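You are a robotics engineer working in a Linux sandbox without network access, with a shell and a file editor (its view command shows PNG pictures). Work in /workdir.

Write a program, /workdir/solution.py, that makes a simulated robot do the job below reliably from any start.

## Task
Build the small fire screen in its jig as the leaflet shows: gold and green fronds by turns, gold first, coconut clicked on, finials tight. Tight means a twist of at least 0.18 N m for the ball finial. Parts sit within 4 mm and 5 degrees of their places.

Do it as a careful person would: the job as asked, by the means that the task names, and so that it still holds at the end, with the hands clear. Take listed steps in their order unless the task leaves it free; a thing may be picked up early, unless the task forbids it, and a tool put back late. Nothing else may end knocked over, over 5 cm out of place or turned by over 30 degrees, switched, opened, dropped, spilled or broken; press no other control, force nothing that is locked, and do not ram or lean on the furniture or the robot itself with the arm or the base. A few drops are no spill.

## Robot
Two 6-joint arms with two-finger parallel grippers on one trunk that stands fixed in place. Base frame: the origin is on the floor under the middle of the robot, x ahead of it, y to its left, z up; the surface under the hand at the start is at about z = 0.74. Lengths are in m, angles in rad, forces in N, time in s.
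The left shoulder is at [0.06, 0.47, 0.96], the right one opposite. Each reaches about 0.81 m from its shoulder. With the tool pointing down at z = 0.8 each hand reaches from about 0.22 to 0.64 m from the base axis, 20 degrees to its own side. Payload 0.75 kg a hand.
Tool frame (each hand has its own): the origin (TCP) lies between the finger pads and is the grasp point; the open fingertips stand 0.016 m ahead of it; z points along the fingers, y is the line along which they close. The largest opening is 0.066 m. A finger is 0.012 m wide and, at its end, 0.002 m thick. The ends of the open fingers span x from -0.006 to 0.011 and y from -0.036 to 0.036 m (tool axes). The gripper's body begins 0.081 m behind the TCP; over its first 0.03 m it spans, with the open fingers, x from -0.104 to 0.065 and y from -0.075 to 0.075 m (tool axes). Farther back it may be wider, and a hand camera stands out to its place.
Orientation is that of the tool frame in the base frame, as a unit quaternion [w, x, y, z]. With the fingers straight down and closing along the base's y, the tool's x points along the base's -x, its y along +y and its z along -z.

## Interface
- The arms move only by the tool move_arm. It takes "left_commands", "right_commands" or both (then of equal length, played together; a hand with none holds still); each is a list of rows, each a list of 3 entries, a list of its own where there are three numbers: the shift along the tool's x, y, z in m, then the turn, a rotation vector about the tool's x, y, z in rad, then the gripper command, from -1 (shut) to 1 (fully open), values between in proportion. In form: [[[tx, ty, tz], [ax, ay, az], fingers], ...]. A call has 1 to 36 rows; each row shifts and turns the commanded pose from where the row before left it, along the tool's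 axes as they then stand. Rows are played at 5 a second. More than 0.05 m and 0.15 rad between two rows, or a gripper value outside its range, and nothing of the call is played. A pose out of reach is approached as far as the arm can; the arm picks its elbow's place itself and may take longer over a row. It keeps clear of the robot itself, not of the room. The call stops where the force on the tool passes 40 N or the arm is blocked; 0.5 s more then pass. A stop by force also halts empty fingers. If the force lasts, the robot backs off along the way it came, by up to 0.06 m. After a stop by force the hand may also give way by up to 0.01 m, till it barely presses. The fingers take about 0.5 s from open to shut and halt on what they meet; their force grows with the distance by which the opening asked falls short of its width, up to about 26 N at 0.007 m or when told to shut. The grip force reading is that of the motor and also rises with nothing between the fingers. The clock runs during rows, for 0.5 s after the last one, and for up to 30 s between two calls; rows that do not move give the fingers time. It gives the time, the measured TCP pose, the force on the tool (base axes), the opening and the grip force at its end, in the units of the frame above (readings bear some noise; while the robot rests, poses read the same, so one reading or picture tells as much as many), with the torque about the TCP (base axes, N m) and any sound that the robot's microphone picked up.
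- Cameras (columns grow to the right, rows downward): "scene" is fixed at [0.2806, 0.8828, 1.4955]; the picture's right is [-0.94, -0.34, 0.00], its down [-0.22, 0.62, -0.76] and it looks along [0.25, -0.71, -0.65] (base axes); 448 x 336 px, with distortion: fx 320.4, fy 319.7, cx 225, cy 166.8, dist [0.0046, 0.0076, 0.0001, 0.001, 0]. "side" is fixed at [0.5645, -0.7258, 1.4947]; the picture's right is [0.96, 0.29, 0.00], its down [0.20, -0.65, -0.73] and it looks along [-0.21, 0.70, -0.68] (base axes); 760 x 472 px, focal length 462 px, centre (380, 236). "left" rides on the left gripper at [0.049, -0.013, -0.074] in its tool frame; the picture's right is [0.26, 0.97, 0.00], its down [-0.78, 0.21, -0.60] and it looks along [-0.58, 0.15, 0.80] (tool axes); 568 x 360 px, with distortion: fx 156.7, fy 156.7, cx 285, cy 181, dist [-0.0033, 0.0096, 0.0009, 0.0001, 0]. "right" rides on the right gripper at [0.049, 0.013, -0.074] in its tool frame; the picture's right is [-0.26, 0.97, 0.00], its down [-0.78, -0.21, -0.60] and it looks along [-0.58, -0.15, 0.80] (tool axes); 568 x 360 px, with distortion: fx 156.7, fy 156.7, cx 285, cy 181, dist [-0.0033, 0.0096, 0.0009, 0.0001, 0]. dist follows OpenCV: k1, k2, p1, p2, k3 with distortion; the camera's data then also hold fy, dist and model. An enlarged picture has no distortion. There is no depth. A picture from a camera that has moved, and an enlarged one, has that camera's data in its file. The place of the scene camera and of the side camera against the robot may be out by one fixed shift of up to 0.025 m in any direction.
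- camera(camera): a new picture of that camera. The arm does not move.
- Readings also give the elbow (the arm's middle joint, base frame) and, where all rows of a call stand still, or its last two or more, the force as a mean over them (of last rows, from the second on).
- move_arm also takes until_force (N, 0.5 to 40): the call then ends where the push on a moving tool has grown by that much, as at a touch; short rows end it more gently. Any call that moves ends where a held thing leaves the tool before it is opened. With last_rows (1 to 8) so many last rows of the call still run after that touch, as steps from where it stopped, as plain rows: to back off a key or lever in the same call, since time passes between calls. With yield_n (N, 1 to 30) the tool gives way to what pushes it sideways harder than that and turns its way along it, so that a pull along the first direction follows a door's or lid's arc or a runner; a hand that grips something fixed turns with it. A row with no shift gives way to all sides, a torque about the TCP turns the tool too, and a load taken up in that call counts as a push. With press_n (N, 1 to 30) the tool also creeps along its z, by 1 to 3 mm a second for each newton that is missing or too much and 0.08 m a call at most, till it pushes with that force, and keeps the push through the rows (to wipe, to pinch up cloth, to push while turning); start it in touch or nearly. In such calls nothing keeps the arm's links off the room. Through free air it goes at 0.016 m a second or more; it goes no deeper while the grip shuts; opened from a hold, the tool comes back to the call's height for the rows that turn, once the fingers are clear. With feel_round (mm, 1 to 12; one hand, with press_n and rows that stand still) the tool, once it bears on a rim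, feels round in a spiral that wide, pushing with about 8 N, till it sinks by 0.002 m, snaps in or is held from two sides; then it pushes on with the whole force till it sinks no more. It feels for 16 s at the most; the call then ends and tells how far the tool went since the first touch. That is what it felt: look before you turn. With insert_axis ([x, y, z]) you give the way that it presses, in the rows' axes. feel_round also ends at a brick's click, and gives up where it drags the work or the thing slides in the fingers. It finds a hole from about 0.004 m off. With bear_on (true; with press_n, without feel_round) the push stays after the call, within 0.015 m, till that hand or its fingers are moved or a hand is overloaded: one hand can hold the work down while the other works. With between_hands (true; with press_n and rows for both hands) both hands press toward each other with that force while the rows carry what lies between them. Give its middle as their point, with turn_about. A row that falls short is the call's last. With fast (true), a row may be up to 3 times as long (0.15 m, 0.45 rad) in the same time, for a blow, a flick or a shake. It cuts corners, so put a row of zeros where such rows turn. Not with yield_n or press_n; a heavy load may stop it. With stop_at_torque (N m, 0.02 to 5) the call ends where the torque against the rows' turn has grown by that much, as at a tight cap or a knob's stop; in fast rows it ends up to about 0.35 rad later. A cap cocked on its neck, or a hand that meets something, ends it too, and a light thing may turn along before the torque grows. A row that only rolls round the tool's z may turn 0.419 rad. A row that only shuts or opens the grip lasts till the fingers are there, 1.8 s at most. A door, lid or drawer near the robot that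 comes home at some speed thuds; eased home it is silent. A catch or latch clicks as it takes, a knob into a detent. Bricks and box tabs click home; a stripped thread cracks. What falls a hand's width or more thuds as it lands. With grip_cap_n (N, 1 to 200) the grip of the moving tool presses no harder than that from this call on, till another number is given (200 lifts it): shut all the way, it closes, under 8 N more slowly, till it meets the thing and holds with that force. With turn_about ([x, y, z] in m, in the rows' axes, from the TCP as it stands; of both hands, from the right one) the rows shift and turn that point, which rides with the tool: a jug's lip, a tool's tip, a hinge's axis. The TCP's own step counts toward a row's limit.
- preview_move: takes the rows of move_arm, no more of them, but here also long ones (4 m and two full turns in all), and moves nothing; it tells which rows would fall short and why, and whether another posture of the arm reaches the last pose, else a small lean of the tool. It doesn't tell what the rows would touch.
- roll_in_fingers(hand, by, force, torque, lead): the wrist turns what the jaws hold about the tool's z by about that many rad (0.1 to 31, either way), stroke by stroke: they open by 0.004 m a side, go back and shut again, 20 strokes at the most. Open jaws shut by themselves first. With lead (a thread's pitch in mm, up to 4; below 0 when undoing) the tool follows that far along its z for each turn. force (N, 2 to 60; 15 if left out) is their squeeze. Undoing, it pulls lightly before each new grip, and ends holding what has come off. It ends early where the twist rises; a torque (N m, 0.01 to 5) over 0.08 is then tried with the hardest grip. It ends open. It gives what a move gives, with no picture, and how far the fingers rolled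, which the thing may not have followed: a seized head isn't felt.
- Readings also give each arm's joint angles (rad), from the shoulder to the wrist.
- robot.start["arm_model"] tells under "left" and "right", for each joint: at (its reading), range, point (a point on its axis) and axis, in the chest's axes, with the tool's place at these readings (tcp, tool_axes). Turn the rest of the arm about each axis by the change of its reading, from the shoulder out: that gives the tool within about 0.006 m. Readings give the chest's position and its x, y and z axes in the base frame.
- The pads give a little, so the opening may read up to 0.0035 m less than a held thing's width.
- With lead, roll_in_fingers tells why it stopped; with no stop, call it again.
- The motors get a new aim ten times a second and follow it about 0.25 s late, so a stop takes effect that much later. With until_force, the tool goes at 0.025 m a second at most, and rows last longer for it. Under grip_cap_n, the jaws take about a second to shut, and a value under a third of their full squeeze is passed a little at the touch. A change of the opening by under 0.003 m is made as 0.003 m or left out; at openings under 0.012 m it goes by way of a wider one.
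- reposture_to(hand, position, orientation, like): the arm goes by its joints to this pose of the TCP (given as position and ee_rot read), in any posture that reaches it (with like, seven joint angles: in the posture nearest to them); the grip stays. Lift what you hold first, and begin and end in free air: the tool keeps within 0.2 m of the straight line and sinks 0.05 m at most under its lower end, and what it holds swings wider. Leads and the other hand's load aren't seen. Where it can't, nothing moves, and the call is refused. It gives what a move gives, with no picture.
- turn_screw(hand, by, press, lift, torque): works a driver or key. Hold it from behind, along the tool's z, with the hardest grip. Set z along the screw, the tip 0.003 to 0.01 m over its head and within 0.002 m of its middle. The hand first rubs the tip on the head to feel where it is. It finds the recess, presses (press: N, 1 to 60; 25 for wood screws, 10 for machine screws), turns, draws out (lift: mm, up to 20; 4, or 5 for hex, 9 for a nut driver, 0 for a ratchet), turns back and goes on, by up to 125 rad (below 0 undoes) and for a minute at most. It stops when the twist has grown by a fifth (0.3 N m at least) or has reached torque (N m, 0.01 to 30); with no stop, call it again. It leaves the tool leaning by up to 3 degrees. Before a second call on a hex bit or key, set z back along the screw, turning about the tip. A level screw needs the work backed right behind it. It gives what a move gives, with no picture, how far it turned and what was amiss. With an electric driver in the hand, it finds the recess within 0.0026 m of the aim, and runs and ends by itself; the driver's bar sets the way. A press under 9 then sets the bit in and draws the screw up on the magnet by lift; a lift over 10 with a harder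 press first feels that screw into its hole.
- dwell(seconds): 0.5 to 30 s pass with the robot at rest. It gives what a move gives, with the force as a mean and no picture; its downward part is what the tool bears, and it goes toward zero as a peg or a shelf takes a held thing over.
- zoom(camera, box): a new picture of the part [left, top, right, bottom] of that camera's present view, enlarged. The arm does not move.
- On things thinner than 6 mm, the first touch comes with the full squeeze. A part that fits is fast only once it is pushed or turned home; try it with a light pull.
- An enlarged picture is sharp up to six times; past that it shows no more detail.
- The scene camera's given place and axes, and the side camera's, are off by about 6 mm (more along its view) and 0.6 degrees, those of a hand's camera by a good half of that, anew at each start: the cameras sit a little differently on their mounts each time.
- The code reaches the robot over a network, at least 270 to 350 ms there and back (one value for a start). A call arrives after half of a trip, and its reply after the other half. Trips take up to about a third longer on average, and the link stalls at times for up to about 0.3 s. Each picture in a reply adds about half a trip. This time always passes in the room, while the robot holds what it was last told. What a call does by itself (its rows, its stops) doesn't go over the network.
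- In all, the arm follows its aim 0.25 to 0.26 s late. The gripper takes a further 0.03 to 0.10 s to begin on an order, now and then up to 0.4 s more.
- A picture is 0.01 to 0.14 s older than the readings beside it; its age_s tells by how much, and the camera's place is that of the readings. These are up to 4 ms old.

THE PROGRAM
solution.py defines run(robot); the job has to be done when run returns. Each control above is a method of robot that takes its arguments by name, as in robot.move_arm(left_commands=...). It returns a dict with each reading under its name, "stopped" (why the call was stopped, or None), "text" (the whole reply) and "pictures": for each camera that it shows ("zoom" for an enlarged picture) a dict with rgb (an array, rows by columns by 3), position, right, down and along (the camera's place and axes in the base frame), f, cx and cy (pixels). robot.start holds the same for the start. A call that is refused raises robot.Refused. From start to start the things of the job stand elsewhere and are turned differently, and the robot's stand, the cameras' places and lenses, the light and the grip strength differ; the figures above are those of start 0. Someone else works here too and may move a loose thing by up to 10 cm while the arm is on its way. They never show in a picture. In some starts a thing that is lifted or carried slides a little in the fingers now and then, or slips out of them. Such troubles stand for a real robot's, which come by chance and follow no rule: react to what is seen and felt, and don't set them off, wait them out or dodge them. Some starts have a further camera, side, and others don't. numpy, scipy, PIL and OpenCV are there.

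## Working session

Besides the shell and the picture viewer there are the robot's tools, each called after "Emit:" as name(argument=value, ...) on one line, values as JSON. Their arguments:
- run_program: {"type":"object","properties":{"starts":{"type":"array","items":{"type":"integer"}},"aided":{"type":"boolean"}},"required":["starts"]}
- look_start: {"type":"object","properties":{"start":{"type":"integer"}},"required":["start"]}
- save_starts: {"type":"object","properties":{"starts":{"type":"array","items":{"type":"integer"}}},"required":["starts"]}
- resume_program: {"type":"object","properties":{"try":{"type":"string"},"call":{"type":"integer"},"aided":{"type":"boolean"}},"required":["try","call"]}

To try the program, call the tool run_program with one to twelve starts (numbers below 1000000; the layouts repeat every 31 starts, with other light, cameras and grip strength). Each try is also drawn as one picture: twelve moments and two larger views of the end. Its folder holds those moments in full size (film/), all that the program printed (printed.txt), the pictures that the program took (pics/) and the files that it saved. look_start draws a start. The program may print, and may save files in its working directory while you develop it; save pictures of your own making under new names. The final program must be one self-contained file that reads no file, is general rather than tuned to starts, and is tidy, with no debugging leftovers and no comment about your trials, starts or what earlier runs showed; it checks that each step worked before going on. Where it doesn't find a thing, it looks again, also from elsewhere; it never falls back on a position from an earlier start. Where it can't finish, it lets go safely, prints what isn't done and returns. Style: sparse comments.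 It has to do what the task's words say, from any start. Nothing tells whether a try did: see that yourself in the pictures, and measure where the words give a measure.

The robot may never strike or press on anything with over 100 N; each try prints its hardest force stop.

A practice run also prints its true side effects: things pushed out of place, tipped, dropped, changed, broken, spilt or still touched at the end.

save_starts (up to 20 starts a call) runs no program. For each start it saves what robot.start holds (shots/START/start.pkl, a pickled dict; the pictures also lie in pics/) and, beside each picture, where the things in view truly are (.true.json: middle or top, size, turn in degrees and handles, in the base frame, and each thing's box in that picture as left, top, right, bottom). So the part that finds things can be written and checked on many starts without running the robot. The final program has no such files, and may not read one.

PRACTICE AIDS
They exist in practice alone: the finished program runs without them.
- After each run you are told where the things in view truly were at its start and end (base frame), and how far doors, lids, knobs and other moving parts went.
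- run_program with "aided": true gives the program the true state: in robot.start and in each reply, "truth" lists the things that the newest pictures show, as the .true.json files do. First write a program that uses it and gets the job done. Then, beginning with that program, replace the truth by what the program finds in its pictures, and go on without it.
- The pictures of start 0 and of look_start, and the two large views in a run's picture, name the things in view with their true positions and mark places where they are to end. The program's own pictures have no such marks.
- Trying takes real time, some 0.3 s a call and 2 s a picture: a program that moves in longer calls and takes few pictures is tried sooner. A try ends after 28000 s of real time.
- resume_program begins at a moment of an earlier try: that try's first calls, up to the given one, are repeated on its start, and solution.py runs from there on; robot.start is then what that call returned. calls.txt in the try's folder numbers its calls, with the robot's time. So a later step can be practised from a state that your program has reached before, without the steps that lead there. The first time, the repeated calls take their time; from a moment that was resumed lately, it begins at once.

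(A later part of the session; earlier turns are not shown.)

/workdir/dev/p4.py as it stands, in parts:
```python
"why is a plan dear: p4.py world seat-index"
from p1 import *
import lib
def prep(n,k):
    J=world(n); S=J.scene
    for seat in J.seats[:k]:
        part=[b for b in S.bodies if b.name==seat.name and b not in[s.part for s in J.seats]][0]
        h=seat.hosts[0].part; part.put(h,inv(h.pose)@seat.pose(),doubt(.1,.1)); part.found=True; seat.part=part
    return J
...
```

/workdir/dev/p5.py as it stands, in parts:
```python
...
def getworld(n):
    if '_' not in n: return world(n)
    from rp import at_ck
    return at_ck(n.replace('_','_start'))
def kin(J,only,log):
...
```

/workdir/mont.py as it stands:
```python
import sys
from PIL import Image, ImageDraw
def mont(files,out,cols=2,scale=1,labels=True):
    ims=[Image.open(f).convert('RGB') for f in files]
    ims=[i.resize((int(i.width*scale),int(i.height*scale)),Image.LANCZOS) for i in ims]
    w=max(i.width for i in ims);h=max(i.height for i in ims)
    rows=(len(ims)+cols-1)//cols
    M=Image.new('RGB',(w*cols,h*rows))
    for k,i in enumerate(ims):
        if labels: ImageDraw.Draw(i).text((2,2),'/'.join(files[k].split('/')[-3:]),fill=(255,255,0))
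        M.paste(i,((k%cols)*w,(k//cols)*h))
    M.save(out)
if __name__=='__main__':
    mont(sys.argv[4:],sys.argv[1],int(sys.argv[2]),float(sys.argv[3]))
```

```bash
cd /workdir/dev; cat p4.py; sed -i 's/^from p1 import \*/from p5 import */; s/J=world(/J=getworld(/' p4.py; cd ..; python - <<'E'
import cv2
a=cv2.imread('runs/011_start44/pics/000_side.png'); b=cv2.imread('runs/011_start44/pics/000_scene.png')
print(None if a is None else a.shape)
cv2.imwrite('v/a.png',a[120:472,200:760] if a is not None else cv2.resize(b,None,fx=1.5,fy=1.5))
E
```

```text
"why is a plan dear: p4.py world seat-index"
from p1 import *
import lib
def prep(n,k):
    J=world(n); S=J.scene
    for seat in J.seats[:k]:
        part=[b for b in S.bodies if b.name==seat.name and b not in[s.part for s in J.seats]][0]
        h=seat.hosts[0].part; part.put(h,inv(h.pose)@seat.pose(),doubt(.1,.1)); part.found=True; seat.part=part
    return J
def report(J,st,label,names,top=3):
    P=J.planner; G=st.grips
    for k in (0,1):
        tot=np.where(G.arm==k,st.cost.min(1)+G.cost,np.inf); n0=np.isfinite(tot).sum(); g=np.argsort(tot)[:min(n0,1500)]
        if n0>1500: g=np.random.permutation(np.flatnonzero(np.isfinite(tot)))[:1500]
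        if not n0: print(label,'LR'[k],'unreachable'); continue
        g,i=st.best(g); st.checked[g[0],i[0]]=False; st.check(g,i); c=st.cost[g,i]+G.cost[g]; o=np.argsort(c)[:top]
        print(label,'LR'[k],'reach',n0,'ok',np.isfinite(c).sum(),'/',len(g),end=' ')
        for j in o:
            if np.isfinite(c[j]): T=st.poses[i[j]]@G.pose[g[j]]; print(f'| {c[j]:.1f} at',np.round(G.point[g[j]]*1e3).astype(int),'z',T[:3,2],f'lee {leeway(st.q[g[j],i[j]]):.2f}',end=' ')
        if np.isfinite(c).sum()<5:
            T=st.sweep(st.poses[i]@G.pose[g])[:300]; print({nm:int((hand_gap([s],T,opening_for(G.width[g][:300]),.004)<=0).sum()) for s,nm in zip(st.solids,names) if (hand_gap([s],T,opening_for(G.width[g][:300]),.004)<=0).any()},end='')
        print()
if __name__=='__main__':
  for a in sys.argv[1:]:
    n,k=a.split(':'); k=int(k); J=prep(n,k); seat=J.seats[k]; P=J.planner
    for part in [b for b in J.scene.bodies if b.name==seat.name and b not in[s.part for s in J.seats]]:
        print('==',n,part.name,'mid',np.round(apply(inv(J.scene.jig.pose),part.middle)*1e3),'y',part.pose[:3,1],'z',part.pose[:3,2]); G=P.grips(part); sol=P.solids(part); names=[b.name for b in J.scene.known() if b is not part]+['room']
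        w=P.way_out(part,sol); report(J,Station(P,part,G,part.pose[None],w,sol),f'src{np.round(w[-1,:3,3]*1e3)}',names,2)
    report(J,Station(P,part,G,seat.targets(),seat.way(),sol),'goal',names,2)
(472, 760, 3)
```

View /workdir/v/a.png

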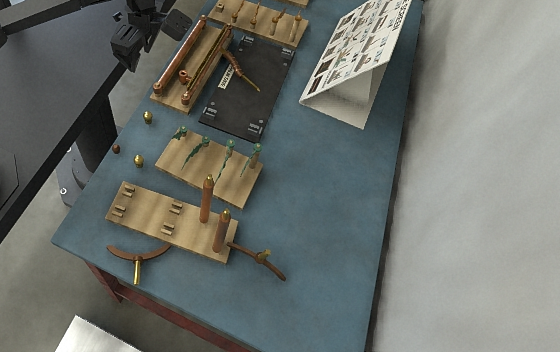

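```bash
cd /workdir/dev; python p4.py 011_44:0 41:3 011_47:3 2>&1 | cut -c1-250
```

```text
== 011_44 foot mid [ -56. -611.   15.] y [ 0.1  -0.21 -0.97] z [ 0.42 -0.87  0.24]
src[ 0.  0. 30.] L unreachable
src[ 0.  0. 30.] R reach 373 ok 258 / 373 | 2.5 at [ 0  0 70] z [ 0.44  0.61 -0.66] lee 0.58 | 2.5 at [ 0  0 70] z [ 0.28  0.73 -0.62] lee 0.48 
== 011_44 foot mid [-537. -157. -693.] y [0. 1. 0.] z [0. 0. 1.]
src[ 0.  0. 12.] L unreachable
src[ 0.  0. 12.] R unreachable
goal L reach 1356 ok 752 / 1356 | 0.4 at [ 0  0 70] z [ 0.21 -0.   -0.98] lee 0.58 | 0.4 at [ 0  0 70] z [ 0.21 -0.   -0.98] lee 0.58 
goal R unreachable
== 41 trunk mid [-18. 204.   9.] y [ 0.28 -0.42  0.86] z [ 0.96  0.13 -0.25]
src[ 0.  0. 70.] L reach 545 ok 0 / 545 {'rail rack': 79, 'jig': 182, 'socketed rail': 79, 'plain rail': 26, 'gold rack': 293, 'drooping gold frond': 44, 'arching gold frond': 122, 'rising gold frond': 14, 'upright gold frond': 86, 'foot': 125, 'room
src[ 0.  0. 70.] R unreachable
goal L reach 1217 ok 629 / 1217 | 0.6 at [ 0 17 60] z [ 0.11 -0.89 -0.44] lee 0.39 | 0.7 at [ 0  8 40] z [ 0.87 -0.17 -0.47] lee 0.42 
goal R reach 527 ok 358 / 527 | 0.7 at [ 0  8 40] z [ 0.43  0.52 -0.74] lee 0.31 | 0.8 at [ 0  8 40] z [ 0.66  0.34 -0.67] lee 0.31 
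== 011_47 trunk mid [ 50. 143.  23.] y [-0.6  -0.78 -0.21] z [ 0.78 -0.62  0.06]
src[80.  0. 70.] L reach 419 ok 0 / 419 {'rail rack': 16, 'jig': 223, 'socketed rail': 282, 'gold rack': 142, 'drooping gold frond': 128, 'arching gold frond': 133, 'rising gold frond': 68, 'upright gold frond': 21, 'foot': 275, 'room': 15}
src[80.  0. 70.] R unreachable
goal L reach 2272 ok 620 / 1500 | 0.5 at [ 0 17 60] z [ 0.11 -0.89 -0.44] lee 0.60 | 0.5 at [ 0 17 60] z [ 0.14 -0.96 -0.25] lee 0.53 
goal R reach 184 ok 126 / 184 | 1.4 at [ 0  8 40] z [ 0.76  0.57 -0.33] lee 0.17 | 1.4 at [ 0 17 60] z [ 0.76  0.62 -0.21] lee 0.17 
```

```bash
cd /workdir/dev; sed -i "s/return at_ck(n.replace('_','_start'))/n,k=(n+'@0').split('@')[:2]; return at_ck(n.replace('_','_start'),int(k))/" p5.py; sed -i 's/for seat in J.seats\[:k\]:/for seat in [s for s in J.seats[:k] if not s.part]:/' p4.py; python p4.py 011_44@-1:1 2>&1 | cut -c1-250; grep "find foot" ../runs/011_start44/log.txt | cut -c1-220
```

```text
== 011_44@-1 foot mid [ 190. -492.   55.] y [ 0.1   0.99 -0.02] z [0.13 0.01 0.99]
src[ 0.  0. 30.] L unreachable
src[ 0.  0. 30.] R reach 234 ok 0 / 234 {'rising green frond': 1, 'foot rack': 56, 'upright': 234, 'room': 12}
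goal L reach 510 ok 276 / 510 | 0.6 at [ 0  0 70] z [ 0.45 -0.38 -0.81] lee 0.31 | 0.6 at [ 0  0 70] z [ 0.45 -0.38 -0.81] lee 0.31 
goal R reach 532 ok 254 / 532 | 0.6 at [ 0  0 70] z [ 0.45  0.38 -0.81] lee 0.32 | 0.6 at [ 0  0 70] z [ 0.45  0.38 -0.81] lee 0.32 
[18 23s c5] find foot rack [array([   0.86, 5877.11])] [(5.2, [604, -324, 739]), (-inf, [604, -324, 739])]
[24 23s c8] find foot [array([   0.95, 2223.24]), array([   0.94, 2271.63]), array([   0.94, 2271.5 ])] [(2.2, [459, -414, 744]), (2.1, [457, -414, 747])]
[79 47s c20] find foot [array([   0.95, 1784.24]), array([   0.95, 1805.37]), array([   0.95, 1779.74])] [(2.1, [720, -337, 748]), (1.9, [718, -339, 746])]
[96 96s c25] find foot [array([   0.92, 2333.48]), array([   0.92, 2328.22]), array([   0.93, 2328.82])] [(2.2, [429, -378, 769]), (2.1, [429, -376, 765])]
```

```bash
cd /workdir; ls runs/007_start41/pics | sed -n '14,24p' | tr '\n' ' '; python mont.py v/a.png 2 0.9 $(ls runs/007_start41/pics/*.png | sed -n '16,17p')
```

```text
007_zoom.png 008_zoom.json 008_zoom.png 011_zoom.json 011_zoom.png 012_zoom.json 012_zoom.png 014_zoom.json 014_zoom.png 015_zoom.json 015_zoom.png 
```

View /workdir/v/a.png

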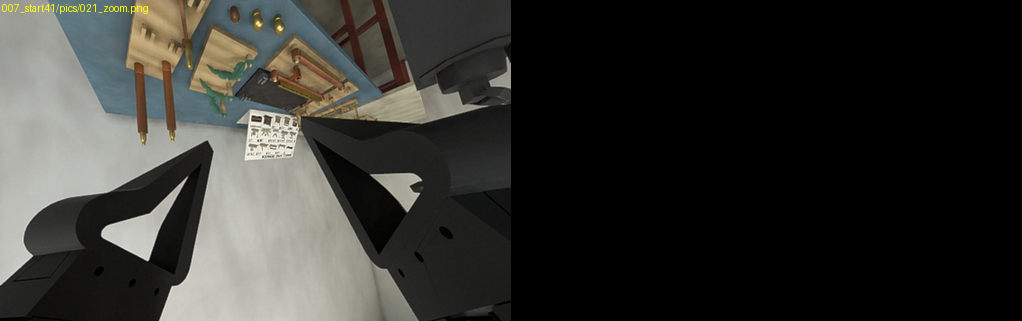

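```bash
cd /workdir; ls runs/007_start41/pics/*.png | sed 's/.*\///; s/_zoom.png//' | tr '\n' ' '; python mont.py v/a.png 2 0.9 $(ls runs/007_start41/pics/*.png | sed -n '18,19p')
```

```text
000_left.png 000_right.png 000_scene.png 000_side.png 003 004 007 008 011 012 014 015 017 018 020 021 Traceback (most recent call last):
  File "/workdir/mont.py", line 14, in <module>
    mont(sys.argv[4:],sys.argv[1],int(sys.argv[2]),float(sys.argv[3]))
    ~~~~^^^^^^^^^^^^^^^^^^^^^^^^^^^^^^^^^^^^^^^^^^^^^^^^^^^^^^^^^^^^^^
  File "/workdir/mont.py", line 6, in mont
    w=max(i.width for i in ims);h=max(i.height for i in ims)
ValueError: max() iterable argument is empty
```

View /workdir/v/a.png

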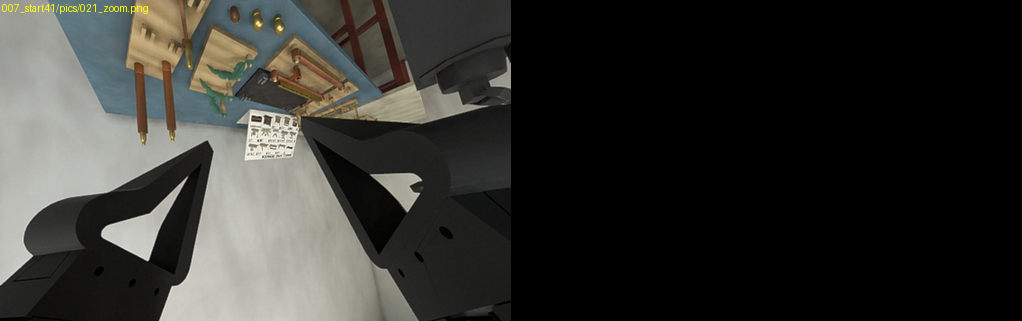

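```bash
cd /workdir; python - <<'E'
import cv2,numpy as np
a=cv2.imread('runs/007_start41/pics/007_zoom.png'); b=cv2.imread('runs/007_start41/pics/003_zoom.png')
cv2.imwrite('v/a.png',np.hstack([a,b]))
E
```

```text
(no output)
```

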